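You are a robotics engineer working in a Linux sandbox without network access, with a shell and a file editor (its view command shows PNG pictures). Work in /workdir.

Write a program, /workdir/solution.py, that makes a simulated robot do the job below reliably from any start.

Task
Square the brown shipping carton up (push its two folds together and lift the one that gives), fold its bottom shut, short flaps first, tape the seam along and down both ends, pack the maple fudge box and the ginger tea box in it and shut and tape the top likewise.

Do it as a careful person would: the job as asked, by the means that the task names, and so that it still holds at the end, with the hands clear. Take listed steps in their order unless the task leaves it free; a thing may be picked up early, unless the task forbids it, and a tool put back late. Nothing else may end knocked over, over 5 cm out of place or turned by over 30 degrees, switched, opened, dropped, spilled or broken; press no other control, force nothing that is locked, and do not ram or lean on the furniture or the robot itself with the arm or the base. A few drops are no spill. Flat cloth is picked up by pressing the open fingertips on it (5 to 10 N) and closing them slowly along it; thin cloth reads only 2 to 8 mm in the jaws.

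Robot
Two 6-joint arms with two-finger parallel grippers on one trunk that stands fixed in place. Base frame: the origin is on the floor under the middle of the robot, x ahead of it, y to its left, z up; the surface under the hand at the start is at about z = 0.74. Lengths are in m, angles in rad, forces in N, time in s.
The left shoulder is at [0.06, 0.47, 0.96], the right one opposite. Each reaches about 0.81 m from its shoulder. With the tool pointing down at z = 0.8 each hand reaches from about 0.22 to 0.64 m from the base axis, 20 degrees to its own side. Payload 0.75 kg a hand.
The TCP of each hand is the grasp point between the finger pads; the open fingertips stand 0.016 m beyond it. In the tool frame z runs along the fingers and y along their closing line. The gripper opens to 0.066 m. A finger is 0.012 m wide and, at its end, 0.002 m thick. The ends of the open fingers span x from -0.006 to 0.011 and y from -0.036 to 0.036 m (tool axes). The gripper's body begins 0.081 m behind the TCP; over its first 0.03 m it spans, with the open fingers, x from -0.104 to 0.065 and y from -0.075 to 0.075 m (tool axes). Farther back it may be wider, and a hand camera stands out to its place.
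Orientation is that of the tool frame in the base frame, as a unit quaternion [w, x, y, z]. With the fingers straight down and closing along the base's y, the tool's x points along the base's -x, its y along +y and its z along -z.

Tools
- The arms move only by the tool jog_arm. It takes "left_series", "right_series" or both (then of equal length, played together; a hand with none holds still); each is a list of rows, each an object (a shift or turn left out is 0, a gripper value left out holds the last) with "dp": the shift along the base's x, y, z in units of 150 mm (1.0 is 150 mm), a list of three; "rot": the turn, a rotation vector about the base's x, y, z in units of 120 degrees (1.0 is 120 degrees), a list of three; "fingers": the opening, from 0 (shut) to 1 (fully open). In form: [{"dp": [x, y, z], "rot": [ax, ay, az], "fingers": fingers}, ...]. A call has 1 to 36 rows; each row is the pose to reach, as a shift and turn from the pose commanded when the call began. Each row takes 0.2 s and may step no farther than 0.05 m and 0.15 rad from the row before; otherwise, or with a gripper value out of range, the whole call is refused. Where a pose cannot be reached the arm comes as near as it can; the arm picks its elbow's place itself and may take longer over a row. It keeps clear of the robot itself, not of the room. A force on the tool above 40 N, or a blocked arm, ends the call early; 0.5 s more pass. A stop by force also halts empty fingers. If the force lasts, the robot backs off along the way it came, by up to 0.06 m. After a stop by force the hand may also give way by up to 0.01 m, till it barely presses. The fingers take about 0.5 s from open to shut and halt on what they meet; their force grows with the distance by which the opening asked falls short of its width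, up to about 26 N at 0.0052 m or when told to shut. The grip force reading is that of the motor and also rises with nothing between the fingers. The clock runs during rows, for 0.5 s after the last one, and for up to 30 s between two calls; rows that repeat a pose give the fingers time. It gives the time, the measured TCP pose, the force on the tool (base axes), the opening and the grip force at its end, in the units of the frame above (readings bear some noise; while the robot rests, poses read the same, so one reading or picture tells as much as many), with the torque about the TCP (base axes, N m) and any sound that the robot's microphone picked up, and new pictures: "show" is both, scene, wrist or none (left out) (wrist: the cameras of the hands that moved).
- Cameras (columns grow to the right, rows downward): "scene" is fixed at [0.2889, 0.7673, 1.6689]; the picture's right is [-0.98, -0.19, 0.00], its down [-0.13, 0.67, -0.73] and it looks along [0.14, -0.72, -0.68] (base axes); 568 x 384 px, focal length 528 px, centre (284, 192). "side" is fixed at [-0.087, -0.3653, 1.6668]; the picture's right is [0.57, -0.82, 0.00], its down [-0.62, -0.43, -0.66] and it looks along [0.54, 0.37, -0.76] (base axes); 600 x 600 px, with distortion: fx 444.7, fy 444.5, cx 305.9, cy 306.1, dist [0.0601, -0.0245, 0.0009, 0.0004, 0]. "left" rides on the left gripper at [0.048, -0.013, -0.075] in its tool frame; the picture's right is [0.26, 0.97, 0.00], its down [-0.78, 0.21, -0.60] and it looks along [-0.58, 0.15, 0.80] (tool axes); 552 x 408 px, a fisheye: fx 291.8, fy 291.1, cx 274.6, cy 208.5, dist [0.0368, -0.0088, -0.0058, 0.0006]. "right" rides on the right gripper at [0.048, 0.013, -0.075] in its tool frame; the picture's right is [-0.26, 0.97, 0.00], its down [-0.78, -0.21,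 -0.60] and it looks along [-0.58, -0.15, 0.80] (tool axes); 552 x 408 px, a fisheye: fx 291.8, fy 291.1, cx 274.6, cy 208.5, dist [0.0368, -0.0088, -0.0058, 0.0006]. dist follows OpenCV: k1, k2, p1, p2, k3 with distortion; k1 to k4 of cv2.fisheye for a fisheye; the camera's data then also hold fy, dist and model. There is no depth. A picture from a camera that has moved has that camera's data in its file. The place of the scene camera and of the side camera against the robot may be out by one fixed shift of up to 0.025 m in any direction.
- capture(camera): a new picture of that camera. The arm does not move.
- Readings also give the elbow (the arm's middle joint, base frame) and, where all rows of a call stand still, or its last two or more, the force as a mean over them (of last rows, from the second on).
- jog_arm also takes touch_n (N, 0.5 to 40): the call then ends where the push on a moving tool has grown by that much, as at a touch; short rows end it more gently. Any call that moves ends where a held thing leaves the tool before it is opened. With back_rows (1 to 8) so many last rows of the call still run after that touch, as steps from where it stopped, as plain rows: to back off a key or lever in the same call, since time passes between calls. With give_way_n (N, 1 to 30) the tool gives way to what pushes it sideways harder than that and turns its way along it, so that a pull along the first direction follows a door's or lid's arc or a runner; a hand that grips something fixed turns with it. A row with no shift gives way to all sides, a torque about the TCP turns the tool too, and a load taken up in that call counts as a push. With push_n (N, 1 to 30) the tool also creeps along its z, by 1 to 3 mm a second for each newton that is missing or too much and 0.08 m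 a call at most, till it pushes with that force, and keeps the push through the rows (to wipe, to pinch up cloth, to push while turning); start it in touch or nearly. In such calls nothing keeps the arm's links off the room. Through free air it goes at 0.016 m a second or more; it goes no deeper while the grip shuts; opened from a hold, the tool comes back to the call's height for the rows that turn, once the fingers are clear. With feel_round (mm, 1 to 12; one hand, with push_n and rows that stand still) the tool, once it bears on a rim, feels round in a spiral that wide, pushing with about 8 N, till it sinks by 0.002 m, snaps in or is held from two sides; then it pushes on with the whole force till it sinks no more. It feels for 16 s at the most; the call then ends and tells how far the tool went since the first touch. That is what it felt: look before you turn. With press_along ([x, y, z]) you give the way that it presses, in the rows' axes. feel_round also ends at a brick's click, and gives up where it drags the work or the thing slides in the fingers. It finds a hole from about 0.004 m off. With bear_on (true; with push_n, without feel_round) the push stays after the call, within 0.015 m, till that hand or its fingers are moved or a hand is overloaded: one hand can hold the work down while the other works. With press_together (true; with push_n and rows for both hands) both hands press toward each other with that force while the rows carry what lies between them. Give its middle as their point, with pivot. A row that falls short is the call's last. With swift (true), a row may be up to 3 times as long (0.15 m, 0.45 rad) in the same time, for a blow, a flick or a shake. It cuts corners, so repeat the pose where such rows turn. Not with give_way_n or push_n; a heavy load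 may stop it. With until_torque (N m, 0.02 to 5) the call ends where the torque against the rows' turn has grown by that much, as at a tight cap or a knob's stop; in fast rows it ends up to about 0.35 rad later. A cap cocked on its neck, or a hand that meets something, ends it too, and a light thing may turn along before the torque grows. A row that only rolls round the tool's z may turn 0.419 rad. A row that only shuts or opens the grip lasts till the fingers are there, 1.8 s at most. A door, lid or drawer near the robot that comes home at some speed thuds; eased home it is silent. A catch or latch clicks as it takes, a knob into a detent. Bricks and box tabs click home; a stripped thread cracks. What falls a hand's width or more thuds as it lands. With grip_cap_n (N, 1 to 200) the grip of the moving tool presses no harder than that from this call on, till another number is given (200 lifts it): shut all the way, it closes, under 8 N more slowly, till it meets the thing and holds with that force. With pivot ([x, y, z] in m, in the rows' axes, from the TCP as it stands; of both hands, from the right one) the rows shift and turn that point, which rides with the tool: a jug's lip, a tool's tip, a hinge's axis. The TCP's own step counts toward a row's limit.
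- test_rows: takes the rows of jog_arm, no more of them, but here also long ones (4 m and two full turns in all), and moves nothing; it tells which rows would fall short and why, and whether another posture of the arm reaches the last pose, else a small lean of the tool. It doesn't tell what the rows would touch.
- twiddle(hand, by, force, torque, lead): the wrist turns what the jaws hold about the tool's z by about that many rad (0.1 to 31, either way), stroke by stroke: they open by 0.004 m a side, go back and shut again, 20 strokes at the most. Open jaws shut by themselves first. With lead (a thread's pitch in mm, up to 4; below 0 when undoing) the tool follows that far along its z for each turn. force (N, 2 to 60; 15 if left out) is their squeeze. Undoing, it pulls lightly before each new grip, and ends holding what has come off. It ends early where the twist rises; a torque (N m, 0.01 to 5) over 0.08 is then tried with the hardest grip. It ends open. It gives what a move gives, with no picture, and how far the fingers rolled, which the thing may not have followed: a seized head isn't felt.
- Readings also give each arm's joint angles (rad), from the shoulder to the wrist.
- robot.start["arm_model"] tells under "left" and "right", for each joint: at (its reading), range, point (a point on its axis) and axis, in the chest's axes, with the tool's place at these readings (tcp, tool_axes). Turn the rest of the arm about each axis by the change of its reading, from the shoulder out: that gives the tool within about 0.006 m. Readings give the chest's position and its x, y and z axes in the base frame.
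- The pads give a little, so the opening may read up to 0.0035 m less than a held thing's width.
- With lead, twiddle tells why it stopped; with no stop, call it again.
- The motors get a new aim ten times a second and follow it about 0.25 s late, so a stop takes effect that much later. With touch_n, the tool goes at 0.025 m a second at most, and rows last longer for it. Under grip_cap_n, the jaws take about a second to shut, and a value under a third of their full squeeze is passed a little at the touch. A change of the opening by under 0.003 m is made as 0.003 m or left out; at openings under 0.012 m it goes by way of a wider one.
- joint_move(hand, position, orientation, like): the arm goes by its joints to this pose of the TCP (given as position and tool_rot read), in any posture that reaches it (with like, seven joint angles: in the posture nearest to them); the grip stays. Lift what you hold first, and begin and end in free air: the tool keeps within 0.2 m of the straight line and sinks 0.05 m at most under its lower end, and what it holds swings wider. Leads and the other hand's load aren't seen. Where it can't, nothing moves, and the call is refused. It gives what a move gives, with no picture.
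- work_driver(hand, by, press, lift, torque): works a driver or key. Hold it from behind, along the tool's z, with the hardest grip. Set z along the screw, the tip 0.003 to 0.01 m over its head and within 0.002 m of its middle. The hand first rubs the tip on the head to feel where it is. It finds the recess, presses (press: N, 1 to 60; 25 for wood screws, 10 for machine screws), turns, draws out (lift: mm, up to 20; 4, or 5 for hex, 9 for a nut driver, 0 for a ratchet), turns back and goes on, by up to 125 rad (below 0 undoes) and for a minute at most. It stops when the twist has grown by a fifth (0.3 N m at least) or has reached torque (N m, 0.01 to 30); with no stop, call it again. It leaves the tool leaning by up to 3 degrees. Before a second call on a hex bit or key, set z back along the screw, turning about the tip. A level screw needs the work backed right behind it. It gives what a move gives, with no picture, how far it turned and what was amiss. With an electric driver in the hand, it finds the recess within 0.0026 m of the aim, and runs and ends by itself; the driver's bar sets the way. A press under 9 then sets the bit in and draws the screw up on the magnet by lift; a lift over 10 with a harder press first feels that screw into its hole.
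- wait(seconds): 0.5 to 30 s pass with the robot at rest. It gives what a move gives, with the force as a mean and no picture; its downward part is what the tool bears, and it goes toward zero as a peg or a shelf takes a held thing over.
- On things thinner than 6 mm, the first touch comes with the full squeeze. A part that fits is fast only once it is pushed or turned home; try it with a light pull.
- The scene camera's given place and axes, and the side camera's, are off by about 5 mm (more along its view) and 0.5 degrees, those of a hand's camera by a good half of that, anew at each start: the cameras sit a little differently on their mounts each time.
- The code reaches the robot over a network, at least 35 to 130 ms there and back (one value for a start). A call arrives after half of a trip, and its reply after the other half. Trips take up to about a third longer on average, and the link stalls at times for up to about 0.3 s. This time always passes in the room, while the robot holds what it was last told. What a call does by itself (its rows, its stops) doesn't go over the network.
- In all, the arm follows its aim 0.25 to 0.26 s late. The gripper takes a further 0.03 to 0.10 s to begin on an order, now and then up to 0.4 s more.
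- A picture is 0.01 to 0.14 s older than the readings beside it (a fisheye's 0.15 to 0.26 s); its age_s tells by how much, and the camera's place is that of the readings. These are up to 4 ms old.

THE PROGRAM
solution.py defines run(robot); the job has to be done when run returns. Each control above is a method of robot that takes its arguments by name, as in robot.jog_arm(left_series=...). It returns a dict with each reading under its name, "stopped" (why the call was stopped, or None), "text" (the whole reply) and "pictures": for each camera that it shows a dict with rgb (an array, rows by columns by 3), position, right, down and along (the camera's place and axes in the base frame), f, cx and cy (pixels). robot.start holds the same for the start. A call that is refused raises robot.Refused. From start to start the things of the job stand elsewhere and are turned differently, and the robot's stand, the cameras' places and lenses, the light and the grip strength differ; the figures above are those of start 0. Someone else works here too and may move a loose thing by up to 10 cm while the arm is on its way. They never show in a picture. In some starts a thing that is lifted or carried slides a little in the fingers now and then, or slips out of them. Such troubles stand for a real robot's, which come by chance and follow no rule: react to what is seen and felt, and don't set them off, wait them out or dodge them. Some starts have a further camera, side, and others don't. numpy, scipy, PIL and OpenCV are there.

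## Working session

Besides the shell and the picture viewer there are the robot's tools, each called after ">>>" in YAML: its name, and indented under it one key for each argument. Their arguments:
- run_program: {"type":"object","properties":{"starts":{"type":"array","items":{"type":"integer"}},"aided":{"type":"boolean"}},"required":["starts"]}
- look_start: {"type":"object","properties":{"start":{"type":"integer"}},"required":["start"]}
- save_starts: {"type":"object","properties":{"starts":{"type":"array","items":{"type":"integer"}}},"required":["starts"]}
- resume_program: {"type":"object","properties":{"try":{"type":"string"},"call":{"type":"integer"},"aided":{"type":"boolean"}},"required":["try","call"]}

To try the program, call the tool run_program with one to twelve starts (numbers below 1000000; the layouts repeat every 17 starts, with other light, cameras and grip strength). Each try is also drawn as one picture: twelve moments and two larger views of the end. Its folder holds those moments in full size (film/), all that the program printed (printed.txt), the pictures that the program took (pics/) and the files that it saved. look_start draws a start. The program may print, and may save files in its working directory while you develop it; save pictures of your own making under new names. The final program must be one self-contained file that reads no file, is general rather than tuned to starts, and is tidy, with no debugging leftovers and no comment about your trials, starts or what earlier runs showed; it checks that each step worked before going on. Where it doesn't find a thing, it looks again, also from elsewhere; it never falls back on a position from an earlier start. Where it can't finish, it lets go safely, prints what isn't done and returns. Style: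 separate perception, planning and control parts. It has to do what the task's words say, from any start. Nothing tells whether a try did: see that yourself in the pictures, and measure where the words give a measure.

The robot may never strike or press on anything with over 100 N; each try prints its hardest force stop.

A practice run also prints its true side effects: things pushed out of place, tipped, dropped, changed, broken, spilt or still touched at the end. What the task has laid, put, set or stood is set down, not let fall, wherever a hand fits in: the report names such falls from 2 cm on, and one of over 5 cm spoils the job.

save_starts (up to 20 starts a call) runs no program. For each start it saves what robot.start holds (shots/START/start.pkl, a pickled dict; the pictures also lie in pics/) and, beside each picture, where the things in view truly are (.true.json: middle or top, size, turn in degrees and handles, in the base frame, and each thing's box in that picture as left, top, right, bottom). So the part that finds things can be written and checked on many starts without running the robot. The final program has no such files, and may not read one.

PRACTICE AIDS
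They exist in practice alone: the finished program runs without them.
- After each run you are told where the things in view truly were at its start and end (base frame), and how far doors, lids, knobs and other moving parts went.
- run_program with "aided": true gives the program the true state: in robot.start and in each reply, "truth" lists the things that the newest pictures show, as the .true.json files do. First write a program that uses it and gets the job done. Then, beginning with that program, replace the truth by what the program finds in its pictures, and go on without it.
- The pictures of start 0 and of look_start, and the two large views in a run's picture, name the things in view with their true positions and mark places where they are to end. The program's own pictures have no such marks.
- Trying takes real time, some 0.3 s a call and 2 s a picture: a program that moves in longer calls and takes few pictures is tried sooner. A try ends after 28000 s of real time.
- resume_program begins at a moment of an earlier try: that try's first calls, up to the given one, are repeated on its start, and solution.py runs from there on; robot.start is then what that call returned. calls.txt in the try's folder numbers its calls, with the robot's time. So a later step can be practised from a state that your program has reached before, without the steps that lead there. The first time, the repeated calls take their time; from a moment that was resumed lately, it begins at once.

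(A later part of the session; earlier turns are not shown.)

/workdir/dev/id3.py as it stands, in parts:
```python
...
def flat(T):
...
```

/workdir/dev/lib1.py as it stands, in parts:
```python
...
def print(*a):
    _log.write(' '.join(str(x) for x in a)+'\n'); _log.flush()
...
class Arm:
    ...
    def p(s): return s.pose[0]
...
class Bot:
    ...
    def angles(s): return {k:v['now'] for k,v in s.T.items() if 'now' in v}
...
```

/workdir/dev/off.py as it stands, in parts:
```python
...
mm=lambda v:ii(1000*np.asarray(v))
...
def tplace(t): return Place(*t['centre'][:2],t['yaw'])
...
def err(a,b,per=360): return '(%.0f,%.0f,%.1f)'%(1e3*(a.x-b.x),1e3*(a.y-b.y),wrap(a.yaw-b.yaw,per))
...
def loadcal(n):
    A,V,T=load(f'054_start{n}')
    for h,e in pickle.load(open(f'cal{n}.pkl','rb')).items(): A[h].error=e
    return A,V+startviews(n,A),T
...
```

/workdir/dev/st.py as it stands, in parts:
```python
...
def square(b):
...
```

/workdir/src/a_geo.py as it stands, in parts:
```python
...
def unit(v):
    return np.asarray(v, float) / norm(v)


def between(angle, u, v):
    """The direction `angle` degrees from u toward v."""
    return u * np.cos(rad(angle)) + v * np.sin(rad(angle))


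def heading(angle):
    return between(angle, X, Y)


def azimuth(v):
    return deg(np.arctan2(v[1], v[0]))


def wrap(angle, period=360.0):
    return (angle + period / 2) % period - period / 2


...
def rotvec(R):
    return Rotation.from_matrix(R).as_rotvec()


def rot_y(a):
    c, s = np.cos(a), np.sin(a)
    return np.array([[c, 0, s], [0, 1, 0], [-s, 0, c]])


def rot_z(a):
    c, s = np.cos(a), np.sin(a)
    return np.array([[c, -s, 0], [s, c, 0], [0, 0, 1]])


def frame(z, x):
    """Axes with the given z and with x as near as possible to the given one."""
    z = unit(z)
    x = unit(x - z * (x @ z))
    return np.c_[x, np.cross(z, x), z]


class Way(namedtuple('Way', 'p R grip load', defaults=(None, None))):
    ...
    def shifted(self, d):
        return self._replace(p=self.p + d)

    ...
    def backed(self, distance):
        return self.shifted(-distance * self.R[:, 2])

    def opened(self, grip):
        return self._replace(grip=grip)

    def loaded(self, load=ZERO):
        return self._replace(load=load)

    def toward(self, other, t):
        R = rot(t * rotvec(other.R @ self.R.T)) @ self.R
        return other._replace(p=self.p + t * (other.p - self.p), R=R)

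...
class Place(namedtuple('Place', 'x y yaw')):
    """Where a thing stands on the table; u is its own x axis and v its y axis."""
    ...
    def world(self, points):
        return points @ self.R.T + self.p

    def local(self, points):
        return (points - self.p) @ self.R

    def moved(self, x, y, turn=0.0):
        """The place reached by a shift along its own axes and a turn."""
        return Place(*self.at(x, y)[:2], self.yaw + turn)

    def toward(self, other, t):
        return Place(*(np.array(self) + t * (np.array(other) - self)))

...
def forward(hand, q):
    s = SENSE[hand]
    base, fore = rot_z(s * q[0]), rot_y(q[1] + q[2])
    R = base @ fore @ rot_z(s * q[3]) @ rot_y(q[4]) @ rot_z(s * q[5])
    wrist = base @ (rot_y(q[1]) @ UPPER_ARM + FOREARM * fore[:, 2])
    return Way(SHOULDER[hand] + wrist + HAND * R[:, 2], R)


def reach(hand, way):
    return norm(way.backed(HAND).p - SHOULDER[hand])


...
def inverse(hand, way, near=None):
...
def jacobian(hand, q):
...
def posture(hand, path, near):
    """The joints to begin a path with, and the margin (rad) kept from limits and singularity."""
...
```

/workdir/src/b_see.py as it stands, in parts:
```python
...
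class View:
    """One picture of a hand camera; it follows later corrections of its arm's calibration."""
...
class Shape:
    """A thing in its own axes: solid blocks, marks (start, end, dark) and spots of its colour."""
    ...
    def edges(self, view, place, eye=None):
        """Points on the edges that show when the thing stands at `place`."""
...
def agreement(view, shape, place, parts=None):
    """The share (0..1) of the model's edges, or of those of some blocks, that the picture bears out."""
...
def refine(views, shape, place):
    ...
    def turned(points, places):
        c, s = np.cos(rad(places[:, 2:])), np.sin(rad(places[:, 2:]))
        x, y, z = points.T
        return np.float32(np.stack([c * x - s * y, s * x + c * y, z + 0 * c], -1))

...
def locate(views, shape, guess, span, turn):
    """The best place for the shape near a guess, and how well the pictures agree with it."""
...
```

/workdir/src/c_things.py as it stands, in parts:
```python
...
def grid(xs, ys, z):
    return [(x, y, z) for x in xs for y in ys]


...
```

View /workdir/v/a.png

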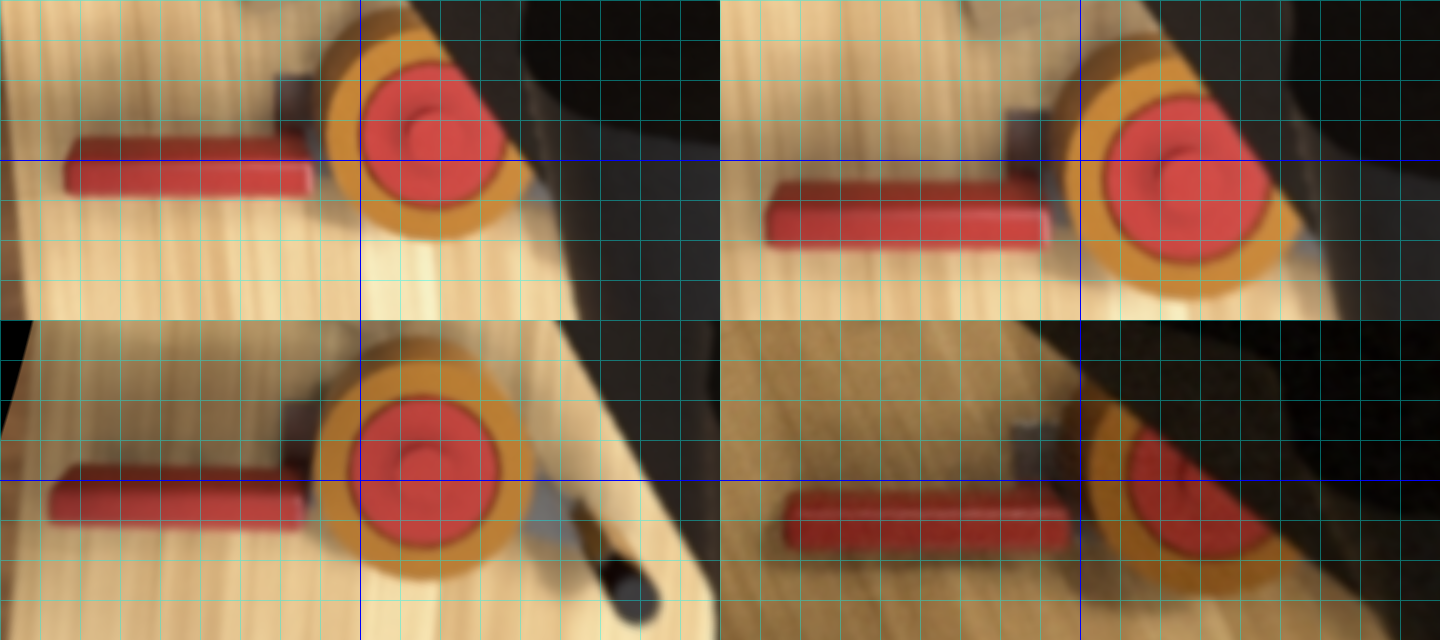

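```bash
cd /workdir/src; cat >> c_things.py <<'E'


def ring(x, y, z, radius):
    corners = [vec(x, y, z) + radius * heading(a) for a in np.linspace(0, 360, int(radius / 0.0015) + 1)]
    return [(a, b, False) for a, b in zip(corners, corners[1:])]


def leaflet():
    """The instruction stand behind the work, about the middle of its foot; y points backward."""
    corners = np.array([-0.21 * X, 0.21 * X, 0.21 * X + LEAFLET_RISE, -0.21 * X + LEAFLET_RISE])
    spots = [x * X + t * LEAFLET_RISE for x in (-0.2, -0.1, 0, 0.1, 0.2) for t in (0.05, 0.25, 0.45, 0.65)]
    return Shape('white', spots, [], [(a, b, False) for a, b in zip(corners, np.roll(corners, 1, 0))])


LEAFLET_RISE = vec(0, 0.096, 0.263)
LEAFLET = leaflet()
HANDLE = Block(vec(-0.0935, -0.017, 0.029), vec(0.06, 0.0105, 0.015))
GUN = Shape('red', grid((-0.14, -0.11, -0.08, -0.05), (-0.017,), 0.04) + grid((0.015, 0.05), (-0.01, 0.025), 0.054),
            [HANDLE], ring(0.0315, 0.0085, 0.053, 0.054) + ring(0.0315, 0.0085, 0.053, 0.038)
            + ring(0.1415, -0.0505, 0.054, 0.012))

BOARD, FLAP = 0.0035, 0.0755
END, SIDE = 0.112, 0.0765                    # from the carton's middle to its short and long walls
END_RIM, SIDE_RIM = 0.047, 0.0505            # from its middle up to their flaps' creases
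LID = SIDE_RIM + BOARD / 2                   # from its middle up to the shut top
ON_FLAPS, ON_BOTTOM = SIDE_RIM + FLAP, LID   # height of its middle when it stands so
WALLS = ((-X, END, END_RIM, SIDE), (X, END, END_RIM, SIDE), (-Y, SIDE, SIDE_RIM, END), (Y, SIDE, SIDE_RIM, END))
OPEN, CREASED, SHUT = (0, 0, 0, 0), (87, 87, 48, 48), (90, 90, 90, 90)


def panel(edge, along, length, across, half_width):
    """A piece of board that extends from the middle of one of its edges."""
    return Block(edge + along * length / 2, vec(length / 2, half_width, BOARD / 2),
                 np.c_[along, across, np.cross(along, across)])


def lying_tube(angle):
    """The opened carton lying on a long wall, its short walls raised to the given angle."""
    rise = between(angle, X, Z)
    foot = vec(-END, 0, BOARD / 2)
    top = foot + 2 * SIDE * rise
    blocks = [panel(corner, X, 2 * END, Y, ON_FLAPS) for corner in (foot, top)]
    blocks += [panel(corner, rise, 2 * SIDE, Y, END_RIM + FLAP) for corner in (foot, foot + 2 * END * X)]
    creases = [(top + (0.005, y, 0.002), top + (0.22, y, 0.002), True) for y in (-SIDE_RIM, SIDE_RIM)]
    return Shape('brown', top + grid((0.03, 0.11, 0.19), (-0.09, 0, 0.09), 0), blocks, creases)


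def standing_carton(height, flaps):
    """The carton with x along its seam; blocks 0-3 are the upper flaps, folded by the given angles."""
    blocks = [panel(out * distance + (height + rim) * Z, between(angle, Z, -out), FLAP, np.cross(Z, out), half - 0.003)
              for angle, (out, distance, rim, half) in zip(flaps, WALLS)]
    blocks += [panel(out * distance, Z, height + rim, np.cross(Z, out), half) for out, distance, rim, half in WALLS]
    feet = [(out * (distance + 0.002) - half * np.cross(Z, out), out * (distance + 0.002) + half * np.cross(Z, out), False)
            for out, distance, _, half in WALLS]
    return Shape('brown', grid((-0.1, 0, 0.1), (-0.07, 0.07), height + LID), blocks, feet)


def best_angle(angles, score):
    scores = np.array([score(angle) for angle in angles])
    weights = (scores - 0.85 * scores.max()).clip(0) * (abs(angles - angles[scores.argmax()]) < 8) + 1e-9
    return weights @ angles / weights.sum()


def wall_angle(views, place):
    """The angle of the lying tube's short walls, and its place refitted for that angle."""
    def fit(angle):
        return refine(views, lying_tube(angle), place.moved(-1.5 * SIDE * np.cos(rad(angle)), 0))

    def score(angle):
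        fitted = fit(angle)
        return sum(agreement(view, lying_tube(angle), fitted) for view in views)

    angle = best_angle(np.arange(66, 115, 3), score)
    return angle, fit(angle)


def flap_angles(views, place, height, flaps):
    """The angles of the upper flaps; one that does not show keeps the angle expected."""
    flaps = list(flaps)
    for i in (2, 3, 0, 1):
        def score(angle):
            shape = standing_carton(height, flaps[:i] + [angle] + flaps[i + 1:])
            shown = sum(agreement(view, shape, place, [i]) for view in views)
            return shown + 0.1 * np.exp(-((angle - flaps[i]) / 10) ** 2)

        flaps[i] = best_angle(np.arange(-3, 100, 3), score)
    return flaps
E
cat > d_plan.py <<'E'


# =====================================================================================
# Planning: each plan is a dict of legs, in the order in which they are followed
# =====================================================================================

Leg = namedtuple('Leg', 'left right step turn settle', defaults=((), (), 0.026, 0.1, 0))


def tip_at(point, R, grip=None, load=None, x=TIP[0], y=0.0):
    """The pose that puts a point of the fingers' ends on `point`."""
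    return Way(point - R @ vec(x, y, TIP[2]), R, grip, load)


def carried(way, start, goal, t=1.0):
    """The pose of a hand that has gone along with a thing a share t of the way between two places."""
    place = start.toward(goal, t)
    return way._replace(p=place.world(start.local(way.p)), R=place.R @ start.R.T @ way.R)


def carrying(way, start, goal):
    return [carried(way, start, goal, t) for t in np.linspace(0, 1, 7)]


def facing(place, yaw):
    """The same place of a thing that looks alike after half a turn, with its yaw nearest to this one."""
    return place._replace(yaw=yaw + wrap(place.yaw - yaw, 180))


def raised(hand, way):
    """The pose lifted above everything on the table."""
    wrist = way.backed(HAND).p - SHOULDER[hand]
    lifted = np.r_[wrist[:2] * min(1, 0.51 / norm(wrist[:2])), max(wrist[2], 0.27)]
    return way.shifted(lifted - wrist).loaded()


def viewpoint(hand, target, swing, radius, height, roll=0):
    """A pose that shows the target between the open fingers; the wrist is placed about the shoulder."""
    wrist = np.r_[(SHOULDER[hand] + radius * heading(swing))[:2], height]
    sight = unit(target - wrist)
    R = frame(sight, np.cross(heading(swing + 90), sight)) @ rot_z(rad(roll)) @ rot_y(rad(15))
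    return Way(wrist + HAND * R[:, 2], R, 1, ZERO)


def side_view(hand, target, variant=0):
    swing, radius, height = ((12, 0.33, 1.29), (20, 0.45, 1.25), (35, 0.28, 1.33))[variant]
    return viewpoint(hand, target, swing if hand == 'right' else -swing - 18, radius + 0.04 * (hand == 'left'), height)


def top_view(hand, target, variant=0):
    to_target = (target - SHOULDER[hand])[:2]
    swing, back, roll = ((0, 0, 0), (10, 0.08, 45), (-10, 0.08, -45))[variant]
    return viewpoint(hand, target, azimuth(to_target) + swing, np.clip(norm(to_target), 0.33, 0.5) - back, 1.25, roll)


def calibration_views(hand, target):
    swing = azimuth(target - SHOULDER[hand])
    return [viewpoint(hand, target, swing + aside, *rest) for aside, *rest in
            ((0, 0.5, 1.23, 0), (-20, 0.42, 1.22, 80), (0, 0.33, 1.33, 150), (0, 0.25, 1.18, 0), (20, 0.42, 1.22, -80))]


def plan_tray_slide(tray, goal):
    """Pinch the rim on the tray's left side and slide the tray over the table."""
    out = max((tray.u, -tray.u, tray.v, -tray.v), key=lambda d: d[1])
    if abs(out @ tray.u) > 0.5:
        rim = tray.p + 0.103 * out
    else:
        rim = tray.p + 0.133 * out + np.clip(0.133 * tray.u[1] / out[1], -0.06, 0.06) * tray.u
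    pinch = tip_at(rim + 0.0045 * Z, frame(between(80, -out, -Z), np.cross(Z, out)), 0.4)
    slide = carrying(pinch.opened(0), tray, goal)
    return dict(hover=Leg([pinch.shifted(0.07 * Z)], settle=2),
                pinch=Leg([pinch] + slide[:1] * 4, step=0.012),
                slide=Leg(slide, step=0.01),
                leave=Leg([slide[-1].opened(0.4)] * 3 + [slide[-1].opened(0.4).shifted(0.1 * Z)], step=0.015))


def plan_drag(flat, goal):
    """Press on the flat carton and slide it; it takes both hands to turn it."""
    def press(hand, x, pitch):
        inward = -SENSE[hand] * flat.u
        return tip_at(flat.at(x, 0.02, 0.011), frame(between(pitch, inward, -Z), inward), 0.5, ZERO, x=0)

    ways = dict(left=press('left', -0.14, 68), right=press('right', 0.06, 75))
    if max(reach('left', way) for way in carrying(ways['left'], flat, goal)) > 0.59:
        ways, goal = dict(right=press('right', -0.01, 70)), goal._replace(yaw=flat.yaw, y=goal.y + 0.03)

    def leg(path, **pace):
        return Leg(**{hand: path(way) for hand, way in ways.items()}, **pace)

    return dict(hover=leg(lambda w: [w.shifted(0.05 * Z)], settle=1),
                press=leg(lambda w: [w, w.loaded(4 * Z)], step=0.008),
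                slide=leg(lambda w: carrying(w.loaded(4 * Z), flat, goal), step=0.008, turn=0.04),
                leave=leg(lambda w: [carried(w, flat, goal).shifted(z * Z) for z in (0, 0.06)], step=0.015))


def plan_square(flat):
    """The left hand backs one fold while the right pushes the other, lifts it and bends it past square."""
    u = flat.u
    left_fold, hinge = flat.at(-0.185, 0), flat.at(0.035, 0, BOARD)

    def left(push, z):
        R = frame(between(44, u, -Z), -flat.v)
        return tip_at(left_fold + push * u + z * Z, R, 0, y=0.0025 * np.sign(R[2, 1]))

    def right(angle, radius, push=0.0):
        R = frame(between(50, -u, -Z), -flat.v)
        return tip_at(hinge + radius * between(angle, u, Z) - push * u, R, 0.15, y=0.0075 * np.sign(R[2, 1]))

    def lift(*stages):
        return Leg([left(push / 5, 0.001) for _, push in stages],
                   [right(angle, 0.15 - angle * 7e-5, push) for angle, push in stages], step=0.005)

    return dict(hover=Leg([left(-0.015, 0.05)], [right(18, 0.173)]),
                lower=Leg([left(-0.012, 0.012)], [right(6, 0.163)], step=0.012, settle=2),
                touch=Leg([left(-0.012, 0.001), left(0, 0.001)], [right(1.6, 0.162), right(1.9, 0.15)], step=0.003),
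                push=lift((3, 0.03), (5, 0.045), (10, 0.045), (20, 0.036)),
                lift=lift((33, 0.02), (45, 0.02), (58, 0.012), (70, 0.012), (86, 0.01), (98, 0.01)),
                ease=Leg([left(-0.015, 0.004)], [right(108, 0.141, 0.006)], step=0.004),
                clear=Leg([left(-0.05, 0.02), left(-0.16, 0.15)], step=0.015),
                bend=Leg(right=[right(angle, 0.146, 0.003) for angle in (118, 128, 136)], step=0.006),
                leave=Leg(right=[right(*stage) for stage in ((125, 0.149), (110, 0.15), (95, 0.152), (80, 0.158),
                                                             (70, 0.2))], step=0.008))


def plan_stand(tube, angle, goal):
    """Pinch the upper bottom flap and tip the tube onto its top flaps."""
    shear = 2 * SIDE * np.cos(rad(angle))
    middle = tube.at(shear / 2, 0, SIDE + BOARD / 2)
    grasp = Way(tube.at(shear + 0.05, -SIDE_RIM - 0.06, 2 * SIDE * np.sin(rad(angle)) + BOARD / 2),
                frame(between(20, tube.v, -tube.u), tube.u), 0)
    slanted = grasp.turned(grasp.p, -tube.u, 15).opened(0.7)

    def tipped(t, clearance=0.004):
        rise = (SIDE + BOARD / 2) * (np.cos(rad(90 * t)) - 1) + ON_FLAPS * np.sin(rad(90 * t)) + clearance
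        return carried(grasp.turned(middle, -tube.u, 90 * t).shifted(rise * Z), tube, goal, t)

    return dict(hover=Leg(right=[slanted.backed(0.06)], settle=2),
                pinch=Leg(right=[slanted] + [slanted.opened(0)] * 4, step=0.01),
                tip=Leg(right=[tipped(t) for t in np.linspace(1 / 6, 1, 9)] + [tipped(1, -0.002)], step=0.01),
                leave=Leg(right=[tipped(1, z).opened(0.5) for z in (0, 0, 0, 0.055)], step=0.015))


def flap_push(carton, height, wall, angle, radius, aside, torque, R, grip=0, finger=0.0):
    """A fingertip on the outer face of a flap at that angle, bearing the crease's torque."""
    out, distance, rim, _ = WALLS[wall]
    out = carton.R @ out
    normal = between(angle - 90, Z, -out)
    point = carton.at(0, 0, height + rim) + distance * out + radius * between(angle, Z, -out) + 0.002 * normal
    corner = np.tanh(5 * normal @ R)
    return tip_at(point + aside, R, grip, normal * torque / radius * np.clip(angle / 50, 0, 1),
                  x=TIP[0] - 0.005 * corner[0], y=finger - 0.002 * corner[1])


def plan_fold(carton, height, goal):
    """Fold the short flaps, hold them with one open hand, crease the long ones over them, and slide to goal."""
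    u, v = carton.u, carton.v
    holding = frame(between(75, -u, -Z), -v)
    outer = 0.034 * np.sign(holding[:, 1] @ u)

    def left_short(angle):
        R = frame(between(45, between(25, u, v), -Z), -between(115, u, v))
        return flap_push(carton, height, 0, angle, 0.058 - 0.012 * max(angle, 0) / 90, 0.018 * v, 0.13, R)

    def right_short(angle):
        return flap_push(carton, height, 1, angle, 0.058 + 0.008 * max(angle, 0) / 90, 0.018 * v, 0.13,
                         holding, 1, outer)

    def near_long(angle, grip=0):
        hinge = carton.at(-0.094, -SIDE, height + SIDE_RIM)
        return Way(hinge + 0.058 * Z, frame(between(25, u, -Z), -Z), grip, ZERO).turned(hinge, -u, angle)

    def far_long(angle):
        return flap_push(carton, height, 3, angle, 0.06, -0.02 * u, 0.42, frame(between(50, -u, -Z), -v))

    hold = tip_at(carton.at(0.0226, 0.018, height + 0.0288), holding, 1, 3.5 * Z - u, y=outer)
    sweep = (-20, 0, 15, 30, 45, 60, 75, 88)
    released = carried(near_long(45, 0.3), carton, goal)
    shorts = dict(
        hover=Leg([left_short(-20).shifted(0.05 * Z)], [right_short(-20).shifted(0.05 * Z)], settle=2),
        fold=Leg([left_short(a) for a in sweep], [right_short(a) for a in sweep], step=0.007),
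        hold=Leg([left_short(93)], [hold], step=0.004, settle=1),
        leave=Leg([left_short(93).shifted(d).loaded() for d in (0.02 * Z - 0.01 * u, 0.11 * Z - 0.03 * u)], step=0.015))
    longs = dict(
        hover=Leg([near_long(0, 0.4).backed(0.06)], settle=1),
        pinch=Leg([near_long(0, 0.4)] + [near_long(0)] * 4, step=0.012),
        near=Leg([near_long(a) for a in (15, 30, 45, 60, 70, 80)], step=0.007),
        cross=Leg(right=[hold.shifted(0.03 * Z).loaded(), hold.shifted(0.13 * Z + 0.02 * u).loaded(),
                         far_long(-20).shifted(0.05 * Z), far_long(-20)], step=0.015, settle=1),
        far=Leg(right=[far_long(a) for a in sweep] + [far_long(89)] * 40, step=0.007),
        ease=Leg([near_long(65), near_long(55)],
                 [way.loaded() for way in (far_long(65), far_long(40), far_long(40).shifted(0.06 * Z),
                                           far_long(40).shifted(0.08 * Z - 0.2 * Y))], step=0.015),
        slide=Leg(carrying(near_long(55), carton, goal), step=0.01),
        leave=Leg([released.opened(0)] + [released] * 3 + [released.backed(0.06)], step=0.01))
    return shorts, longs


# The tape gun, in its own axes about its middle; the tool's axes in the gun's.
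GUN_WEIGHT, GUN_HALF_WIDTH = 4.5, 0.029
GUN_MASS_CENTRE, ROLLER, GUN_GRASP = vec(0.02, -0.005, 0), vec(0.1415, -0.0505, 0), vec(-0.055, -0.017, 0.004)
GUN_GRASP_AXES = frame(-Z, -X)


def gun_pose(grasp, roller, travel, lean, force=ZERO, pry=0):
    """The hand's pose for a place of the roller, the handle leaning along the travel.

    The jaws alone cannot press the roller sideways; twisted by `pry` they act as a spring that does."""
    x, y = -between(lean, Z, travel), -between(lean, travel, -Z)
    G = np.c_[x, y, np.cross(x, y)]
    weight = -GUN_WEIGHT * Z
    torque = np.cross(G @ (ROLLER - grasp), force) + np.cross(G @ (GUN_MASS_CENTRE - grasp), weight)
    return Way(roller + G @ (grasp - ROLLER), G @ GUN_GRASP_AXES @ rot_z(rad(pry)), 0, np.r_[force + weight, torque])


def gun_lift(gun, grasp):
    """From the gun lying on its side to hanging in the hand: it is rolled up over its lower edge."""
    held = Way(gun.world(grasp + GUN_HALF_WIDTH * Z), gun.R @ GUN_GRASP_AXES, 0)
    rolled = [held.turned(gun.at(0, -0.05), gun.u, angle).shifted(z * Z).loaded(-weight * Z) for angle, z, weight in
              ((0, 0, 0), (20, 0, 2), (40, 0, 2), (62, 0.002, 2.5), (70, 0.03, 4), (85, 0.08, 5))]
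    return rolled + [gun_pose(grasp, gun.p + (0.03, 0.05, 0.11), -gun.u, 20)]


def plan_take_gun(gun):
    path = gun_lift(gun, GUN_GRASP)
    return dict(hover=Leg(right=[path[0].opened(0.8).shifted(0.06 * Z)], settle=2),
                grasp=Leg(right=[path[0].opened(0.8)] + path[:1] * 5, step=0.012),
                lift=Leg(right=path[1:-1], step=0.012, turn=0.07),
                hang=Leg(right=path[-1:]))


def plan_return_gun(gun, grasp):
    path = gun_lift(gun, grasp)[::-1]
    return dict(bring=Leg(right=path[:2]),
                lay=Leg(right=path[2:], step=0.01, turn=0.07),
                leave=Leg(right=[path[-1].opened(0.8).shifted(z * Z) for z in (0, 0, 0, 0, 0.12)], step=0.02))


def plan_close_seam(carton, height):
    """The open left hand wedges both long flaps down at the seam's near end."""
    R = frame(between(50, carton.u, -Z), -Z)

    def press(z, grip, force):
        return tip_at(carton.at(-0.075, 0, height + LID + z), R, grip, force * Z, x=0.005)

    down = press(0.001, 0.45, 13)
    return dict(hover=Leg([press(0.07, 1, 0)], settle=1),
                press=Leg([press(0.045, 1, 0), press(0.02, 1, 8), press(0.008, 0.8, 11), down], step=0.006),
                leave=Leg([down.shifted(d).loaded() for d in (ZERO, 0.04 * Z, 0.04 * Z, 0.05 * Z + 0.2 * carton.v)],
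                          step=0.015))


def plan_steady(carton, height):
    """The left hand holds the carton down beside the taped seam."""
    R = frame(between(45, between(20, -carton.v, carton.u), -Z), Z)
    touch = tip_at(carton.at(0.03, 0.04, height + LID), R, 1, ZERO, x=-0.002)
    return dict(hover=Leg([touch.shifted(0.05 * Z + 0.12 * carton.v), touch.shifted(0.05 * Z),
                           touch.shifted(0.015 * Z)], settle=1),
                press=Leg([touch, touch.loaded(10 * Z)], step=0.004),
                leave=Leg([touch, touch.shifted(0.05 * Z), touch.shifted(0.05 * Z + 0.1 * carton.v)]))


def plan_tape(carton, height, grasp):
    """Roll one strip up the far wall, along the seam toward the robot and down the near wall."""
    d = -carton.u
    wedge = plan_close_seam(carton, height)['press'].left[-1]
    steady = plan_steady(carton, height)['press'].left[-1]

    def roller(x, z, lean, force=ZERO, pry=0):
        return gun_pose(grasp, carton.at(END + 0.002 - x, 0, height + LID + z), d, lean, force, pry)

    def leg(*right, left=(), step=0.004, turn=0.05, settle=0):
        return Leg(left, right, step, turn, settle)

    far, near = FAR_LEAN, NEAR_LEAN
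    return dict(
        bring=leg(roller(-0.03, 0.05, far).shifted(-0.2 * Y), step=0.026, turn=0.1),
        behind=leg(roller(-0.03, 0.04, far), roller(-0.025, -0.045, far), step=0.015, settle=2),
        far_press=leg(roller(-0.012, -0.045, far, -3 * d), roller(-0.012, -0.045, far, -6 * d, FAR_PRY),
                      left=[wedge, wedge.loaded(13 * Z + 3 * d)], step=0.003),
        far_wall=leg(roller(-0.012, -0.002, far, -6 * d, FAR_PRY)),
        far_ease=leg(roller(-0.012, -0.002, far, -3 * d, 2), left=[wedge]),
        far_edge=leg(roller(-0.012, 0.014, far, -2 * d), roller(0.006, 0.012, far, 6 * Z)),
        first_half=leg(roller(0.03, 0.012, 12, 7 * Z), roller(0.1, 0.012, 3, 7 * Z), step=0.005),
        second_half=leg(roller(0.21, 0.012, 30, 7 * Z), step=0.008, turn=0.1),
        near_edge=leg(roller(0.222, 0.012, 40, 7 * Z), roller(0.238, 0.012, 45, 6 * Z),
                      roller(0.24, -0.004, near, d), turn=0.1),
        near_press=leg(roller(0.24, -0.004, near, 2 * d), roller(0.24, -0.004, near, 6 * d, NEAR_PRY),
                       left=[steady.loaded(10 * Z - 2 * d)]),
        near_wall=leg(roller(0.24, -0.048, near, 6 * d, NEAR_PRY)),
        near_ease=leg(roller(0.243, -0.048, near - 5), left=[steady]),
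        tear=leg(roller(0.26, -0.05, 25), roller(0.29, -0.05, 10), roller(0.29, 0.06, 10), step=0.015, turn=0.1),
        leave=leg(roller(0.1, 0.07, 10).shifted(-0.3 * Y), step=0.02))


FAR_LEAN, FAR_PRY, NEAR_LEAN, NEAR_PRY = 20, 18, 61, -18


def plan_turn_over(carton, goal):
    """Squeeze the long walls between both open hands, lift, roll half a turn and set the carton down."""
    start, top, end = carton.at(0, 0, ON_FLAPS + 0.002), carton.at(0, 0, 0.21), goal.at(0, 0, ON_BOTTOM - 0.002)

    def hand(side, middle, roll, pitch=0, gap=0.0, force=7):
        out = side * carton.v
        R = rot(side * carton.u * rad(pitch)) @ rot(-carton.v * rad(roll)) @ frame(-out, Z)
        return tip_at(middle + (SIDE + BOARD / 2 + gap) * out, R, 1, force * out, x=TIP[0] - pitch / 4000)

    def leg(*stages, **pace):
        return Leg([hand(1, *stage) for stage in stages], [hand(-1, *stage) for stage in stages], **pace)

    return dict(hover=leg((start, 0, 0, 0.04, 0), settle=2),
                squeeze=leg((start, 0, 0, 0, 0), (start, 0), step=0.006),
                lift=leg((start + 0.03 * Z, 0), (top, 0), step=0.01),
                roll=leg((top, 90), (top, 180)),
                lower=leg((end + 0.06 * Z, 180), step=0.01),
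                land=leg((end - 0.002 * Z, 180, 20), (end, 180, 20, 0, 0), step=0.005),
                leave=leg((end, 180, 20, 0.02, 0), (end + 0.18 * Z, 180, 30, 0.04, 0), step=0.02))


def plan_swing(carton, height, goal):
    """Pinch the upright long flap on the right and slide the carton round."""
    pinch = Way(carton.at(0, -SIDE, height + 0.12), frame(-Z, -carton.u), 0)
    slide = carrying(pinch, carton, goal)
    return dict(hover=Leg(right=[pinch.opened(0.6).shifted(0.05 * Z)], settle=1),
                pinch=Leg(right=[pinch.opened(0.6)] + [pinch] * 4, step=0.012),
                slide=Leg(right=slide, step=0.012),
                leave=Leg(right=[slide[-1].opened(0.5).shifted(z * Z) for z in (0, 0, 0, 0.05)], step=0.012))


def plan_pack(box, shape, carton, side):
    """Take a box by its top and stand it beside a long wall, the hand leaning away from that wall's flap."""
    box, tall = facing(box, -45), 2 * shape.blocks[0].half[2]
    grasp = Way(box.at(0, 0, tall + 0.008), frame(-Z, -box.u), 0)
    floor = carton.at(0, side * 0.032, 2 * BOARD)
    stood = Way(floor + (tall + 0.004) * Z, frame(-Z, -carton.u), 0)
    stood = stood.turned(floor - side * 0.025 * carton.v, side * carton.u, 10)
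    loose = (2 * shape.blocks[0].half[1] + 0.008) / 0.066
    return dict(hover=Leg([grasp.opened(1).shifted(0.05 * Z)], settle=2),
                lower=Leg([grasp.opened(1)], step=0.012, settle=1),
                grasp=Leg([grasp] * 7),
                lift=Leg([grasp.shifted(0.015 * Z)] * 2, step=0.008),
                carry=Leg([grasp.shifted(0.1 * Z), grasp.shifted(0.2 * Z).toward(stood.shifted(0.195 * Z), 0.25),
                           stood.shifted(0.195 * Z), stood.shifted(0.09 * Z)], step=0.02, settle=1),
                stand=Leg([stood.shifted(0.002 * Z)], step=0.008),
                leave=Leg([stood.opened(loose).shifted(z * Z) for z in (0.002,) * 4 + (0.15,)], step=0.015))
E
cat > e_ctl.py <<'E'


# =====================================================================================
# Control: following plans with soft, lagging arms
# =====================================================================================

JOINT_STIFFNESS = vec(65, 190, 220, 70, 150, 15)


class Setback(Exception):
    """A step did not come out as planned."""


class Arm:
    """One arm's readings and calibration, and the commands that bring its soft joints to a pose."""

    def __init__(self, hand, reply):
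        self.hand, self.error = hand, np.zeros(12)
        self.trim, self.travel, self.load = ZERO, np.zeros(6), np.zeros(6)
        self.read(reply)
        self.restart()

    def read(self, reply):
        w, x, y, z = reply[self.hand + '_tool_rot']
        self.reading = Way(vec(*reply[self.hand + '_position']), Rotation.from_quat([x, y, z, w]).as_matrix())
        self.q = inverse(self.hand, self.reading, np.delete(reply[self.hand + '_joint angles'], 2))
        self.gap = reply[self.hand + '_finger_gap']

    def restart(self):
        """Go on from where the arm has got to."""
        self.command, self.aim, self.q_aim = self.reading, self.pose, self.q + self.error[:6]
        self.load = np.zeros(6)

    @property
    def pose(self):
        return forward(self.hand, self.q + self.error[:6])

    def _give(self):
        """How far the joints stay from their command, from friction, weight and the expected load."""
        q = self.q_aim
        fore = rot_y(q[1] + q[2])
        twist = fore @ rot_z(SENSE[self.hand] * q[3])
        tool = HAND * (twist @ rot_y(q[4]))[:, 2]
        moment = np.cross(tool, -Z)
        upper, lower = (rot_y(q[1]) @ UPPER_ARM)[0], FOREARM * fore[0, 2]
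        droop = vec(0, 0, 0, 65 * moment @ fore[:, 2], 22 * moment @ twist[:, 1], 0)
        rising = vec(-2.5, 4.5, 0, -3.5, -4, -3.5)
        falling = vec(2.5, 70 * upper + 66 * lower + 27 * tool[0], 55 * lower + 4 * tool[0], 3.5, 4, 3.5)
        friction = (rising + falling + self.travel * (rising - falling)) / 2
        return (droop + friction) / 1000 + jacobian(self.hand, q).T @ self.load / JOINT_STIFFNESS

    def order(self, way, q=None):
        """The pose to command so that the tool arrives at `way`."""
        q = inverse(self.hand, way.shifted(self.trim), self.q_aim) if q is None else q
        self.travel = np.clip(self.travel + (q - self.q_aim) / 0.002, -1, 1)
        self.q_aim, self.aim = q, way
        return forward(self.hand, q - self.error[:6] - self._give()).opened(way.grip)

    def steps_to(self, way, leg):
        change = 0 if way.load is None else norm(way.load[:3] - self.load[:3]) / 2.01
        return int(np.ceil(max(1, change, self.aim.distance(way, leg.step, leg.turn))))

    def rows_to(self, way, count):
        start, load = self.aim, self.load
        end_load = load if way.load is None else np.pad(way.load, (0, 6 - len(way.load)))
        rows = []
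        for t in np.arange(1, count + 1) / count:
            self.load = load + t * (end_load - load)
            rows.append(self.order(start.toward(way, t)))
        return rows


class Rig:
    """Both arms and their cameras."""

    def __init__(self, robot):
        self.robot = robot
        self.arms = {hand: Arm(hand, robot.start) for hand in SHOULDER}
        self.left, self.right = self.arms['left'], self.arms['right']

    def call(self, tool, **arguments):
        try:
            reply = getattr(self.robot, tool)(**arguments)
        except self.robot.Refused as refusal:
            raise Setback(f'the robot refused a move ({refusal})') from refusal
        if 'left_position' in reply:
            for arm in self.arms.values():
                arm.read(reply)
        return reply

    def _jog(self, arms, rows, **options):
        """Send rows, each a commanded pose per arm, in as many calls as it takes; returns the replies' text."""
        fine, last = [], [arm.command for arm in arms]
        for row in rows:
            count = int(max(a.distance(b, 0.048, 0.145) for a, b in zip(last, row))) + 1
            fine += [[a.toward(b, (i + 1) / count) for a, b in zip(last, row)] for i in range(count)]
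            last = row
        text = ''
        while fine:
            series = {arm.hand + '_series': [] for arm in arms}
            for count, row in enumerate(fine[:36], 1):
                for arm, way in zip(arms, row):
                    entry = dict(dp=((way.p - arm.command.p) / 0.15).tolist(),
                                 rot=(rotvec(way.R @ arm.command.R.T) / rad(120)).tolist())
                    series[arm.hand + '_series'].append(entry if way.grip is None else dict(entry, fingers=float(way.grip)))
                if any(arm.command.distance(way, np.inf, 2.0) > 1 for arm, way in zip(arms, row)):
                    break
            reply = self.call('jog_arm', **series, **options)
            fine, text = fine[count:], text + reply['text']
            for arm, way in zip(arms, row):
                arm.command = way
            if reply['stopped'] or 'out of reach' in reply['text']:
                for arm in arms:
                    arm.restart()
                raise Setback(f"a move ended early ({reply['stopped'] or 'out of reach'})")
        return text

    def follow(self, *legs, **options):
        text = ''
        for leg in legs:
            arms, paths = zip(*[(arm, path) for arm, path in zip((self.left, self.right), leg) if path])
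            rows = []
            for i in range(max(map(len, paths))):
                ways = [path[min(i, len(path) - 1)] for path in paths]
                count = max(arm.steps_to(way, leg) for arm, way in zip(arms, ways))
                rows += zip(*[arm.rows_to(way, count) for arm, way in zip(arms, ways)])
            text += self._jog(arms, rows, **options)
            for _ in range(leg.settle):
                self._settle(arms)
        return text

    def _settle(self, arms):
        astray = [arm for arm in arms if norm(arm.aim.p - arm.pose.p) > 0.0015]
        for arm in astray:
            arm.trim = np.clip(arm.trim + 0.8 * (arm.aim.p - arm.pose.p), -0.015, 0.015)
        if astray:
            self._jog(astray, [[arm.order(arm.aim) for arm in astray]])

    def rise(self, *hands):
        """Lift the hands straight out of the work."""
        ways = {hand: raised(hand, self.arms[hand].aim) for hand in hands}
        ways = {hand: [way] for hand, way in ways.items() if way.p[2] > self.arms[hand].aim.p[2] + 0.055}
        if ways:
            self.follow(Leg(**ways, step=0.035))

    def swing_to(self, hand, path):
        """Go by the joints to the path's first pose, in the posture that suits the whole path."""
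        arm = self.arms[hand]
        if arm.aim.distance(path[0], 0.002, 0.01) < 1 and len(path) == 1:
            return
        self.rise(hand)
        q = posture(hand, path, arm.q)[0]
        arm.trim, arm.load = ZERO, np.zeros(6)
        command = arm.order(path[0].opened(None), q)
        x, y, z, w = Rotation.from_matrix(command.R).as_quat().tolist()
        try:
            reply = self.call('joint_move', hand=hand, position=command.p.tolist(), orientation=[w, x, y, z],
                              like=np.insert(q - arm.error[:6], 2, 0).tolist())
            if reply['stopped']:
                raise Setback(f"a move ended early ({reply['stopped']})")
        except Setback:
            arm.restart()
            raise
        arm.command = command

    def enter(self, plan, *later):
        """Come down from above to the plan's `hover` leg, in postures that suit the later plans too."""
        for hand in SHOULDER:
            if getattr(plan['hover'], hand):
                path = [way for each in (plan, *later) for leg in each.values() for way in getattr(leg, hand)]
                self.swing_to(hand, [raised(hand, path[0])] + path)
        self.follow(plan['hover'])

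    def look(self, *hands):
        self.call('wait', seconds=0.5)
        return [View(self.call('capture', camera=hand)['pictures'][hand], self.arms[hand]) for hand in hands]

    def look_from(self, **poses):
        self.rise(*poses)
        for hand, way in poses.items():
            self.swing_to(hand, [way])
        shut = {hand: [way] * 3 for hand, way in poses.items() if self.arms[hand].gap < 0.064}
        if shut:
            self.follow(Leg(**shut))
        return self.look(*poses)
E
cat > ../dev/c6.py <<'E'
exec(open('off.py').read())
for n in(0,3,5,6,8,10):
    A,V,T=loadcal(n); o=[]
    for y in(.06,.08,.096,.11,.13):
        LEAFLET_RISE[1]=y; s=locate([V[8],V[-1]],leaflet(),Place(.68,-.2,-90),.2,20); o.append('%.2f'%s.score+mm(s.place[:2])+'%.0f'%s.place.yaw)
    g=tplace(T['red tape gun']); s=locate([V[0],V[3]],GUN,Place(.45,-.5,0),.2,60)
    print(n,*o,mm(tplace(T['carton leaflet']).at(0,-.0965)) if 'carton leaflet' in T else '','gun %.2f'%s.score,err(s.place,g))
E
cd ../dev; python c6.py
```

```text
0 0.35(656,-292)-73 0.35(700,-274)-89 0.34(730,-268)-99 0.36(729,-270)-99 0.40(729,-273)-99 (727,-274,740) gun 0.71 (6,2,0.7)
3 0.14(796,-208)-91 0.12(887,-204)-114 0.10(827,-299)-104 0.13(828,-299)-105 0.13(825,-301)-103 (564,-250,740) gun 0.74 (-3,-3,0.7)
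5 0.04(756,-57)-70 0.04(801,-294)-72 0.05(889,-322)-72 0.06(866,-155)-108 0.05(786,-191)-68  gun 0.65 (12,1,1.0)
6 0.30(588,-77)-100 0.32(549,-93)-89 0.35(548,-95)-89 0.35(549,-98)-89 0.35(584,-93)-99 (586,-99,740) gun 0.67 (7,2,0.2)
8 0.14(771,-129)-95 0.12(758,-134)-91 0.10(771,-21)-92 0.09(764,-21)-98 0.13(720,-115)-99 (691,-236,740) gun 0.64 (14,3,0.5)
10 0.29(643,-360)-93 0.32(644,-346)-93 0.31(643,-363)-93 0.26(887,-331)-93 0.24(642,-371)-93 (648,-363,740) gun 0.68 (-1,0,-0.4)
```

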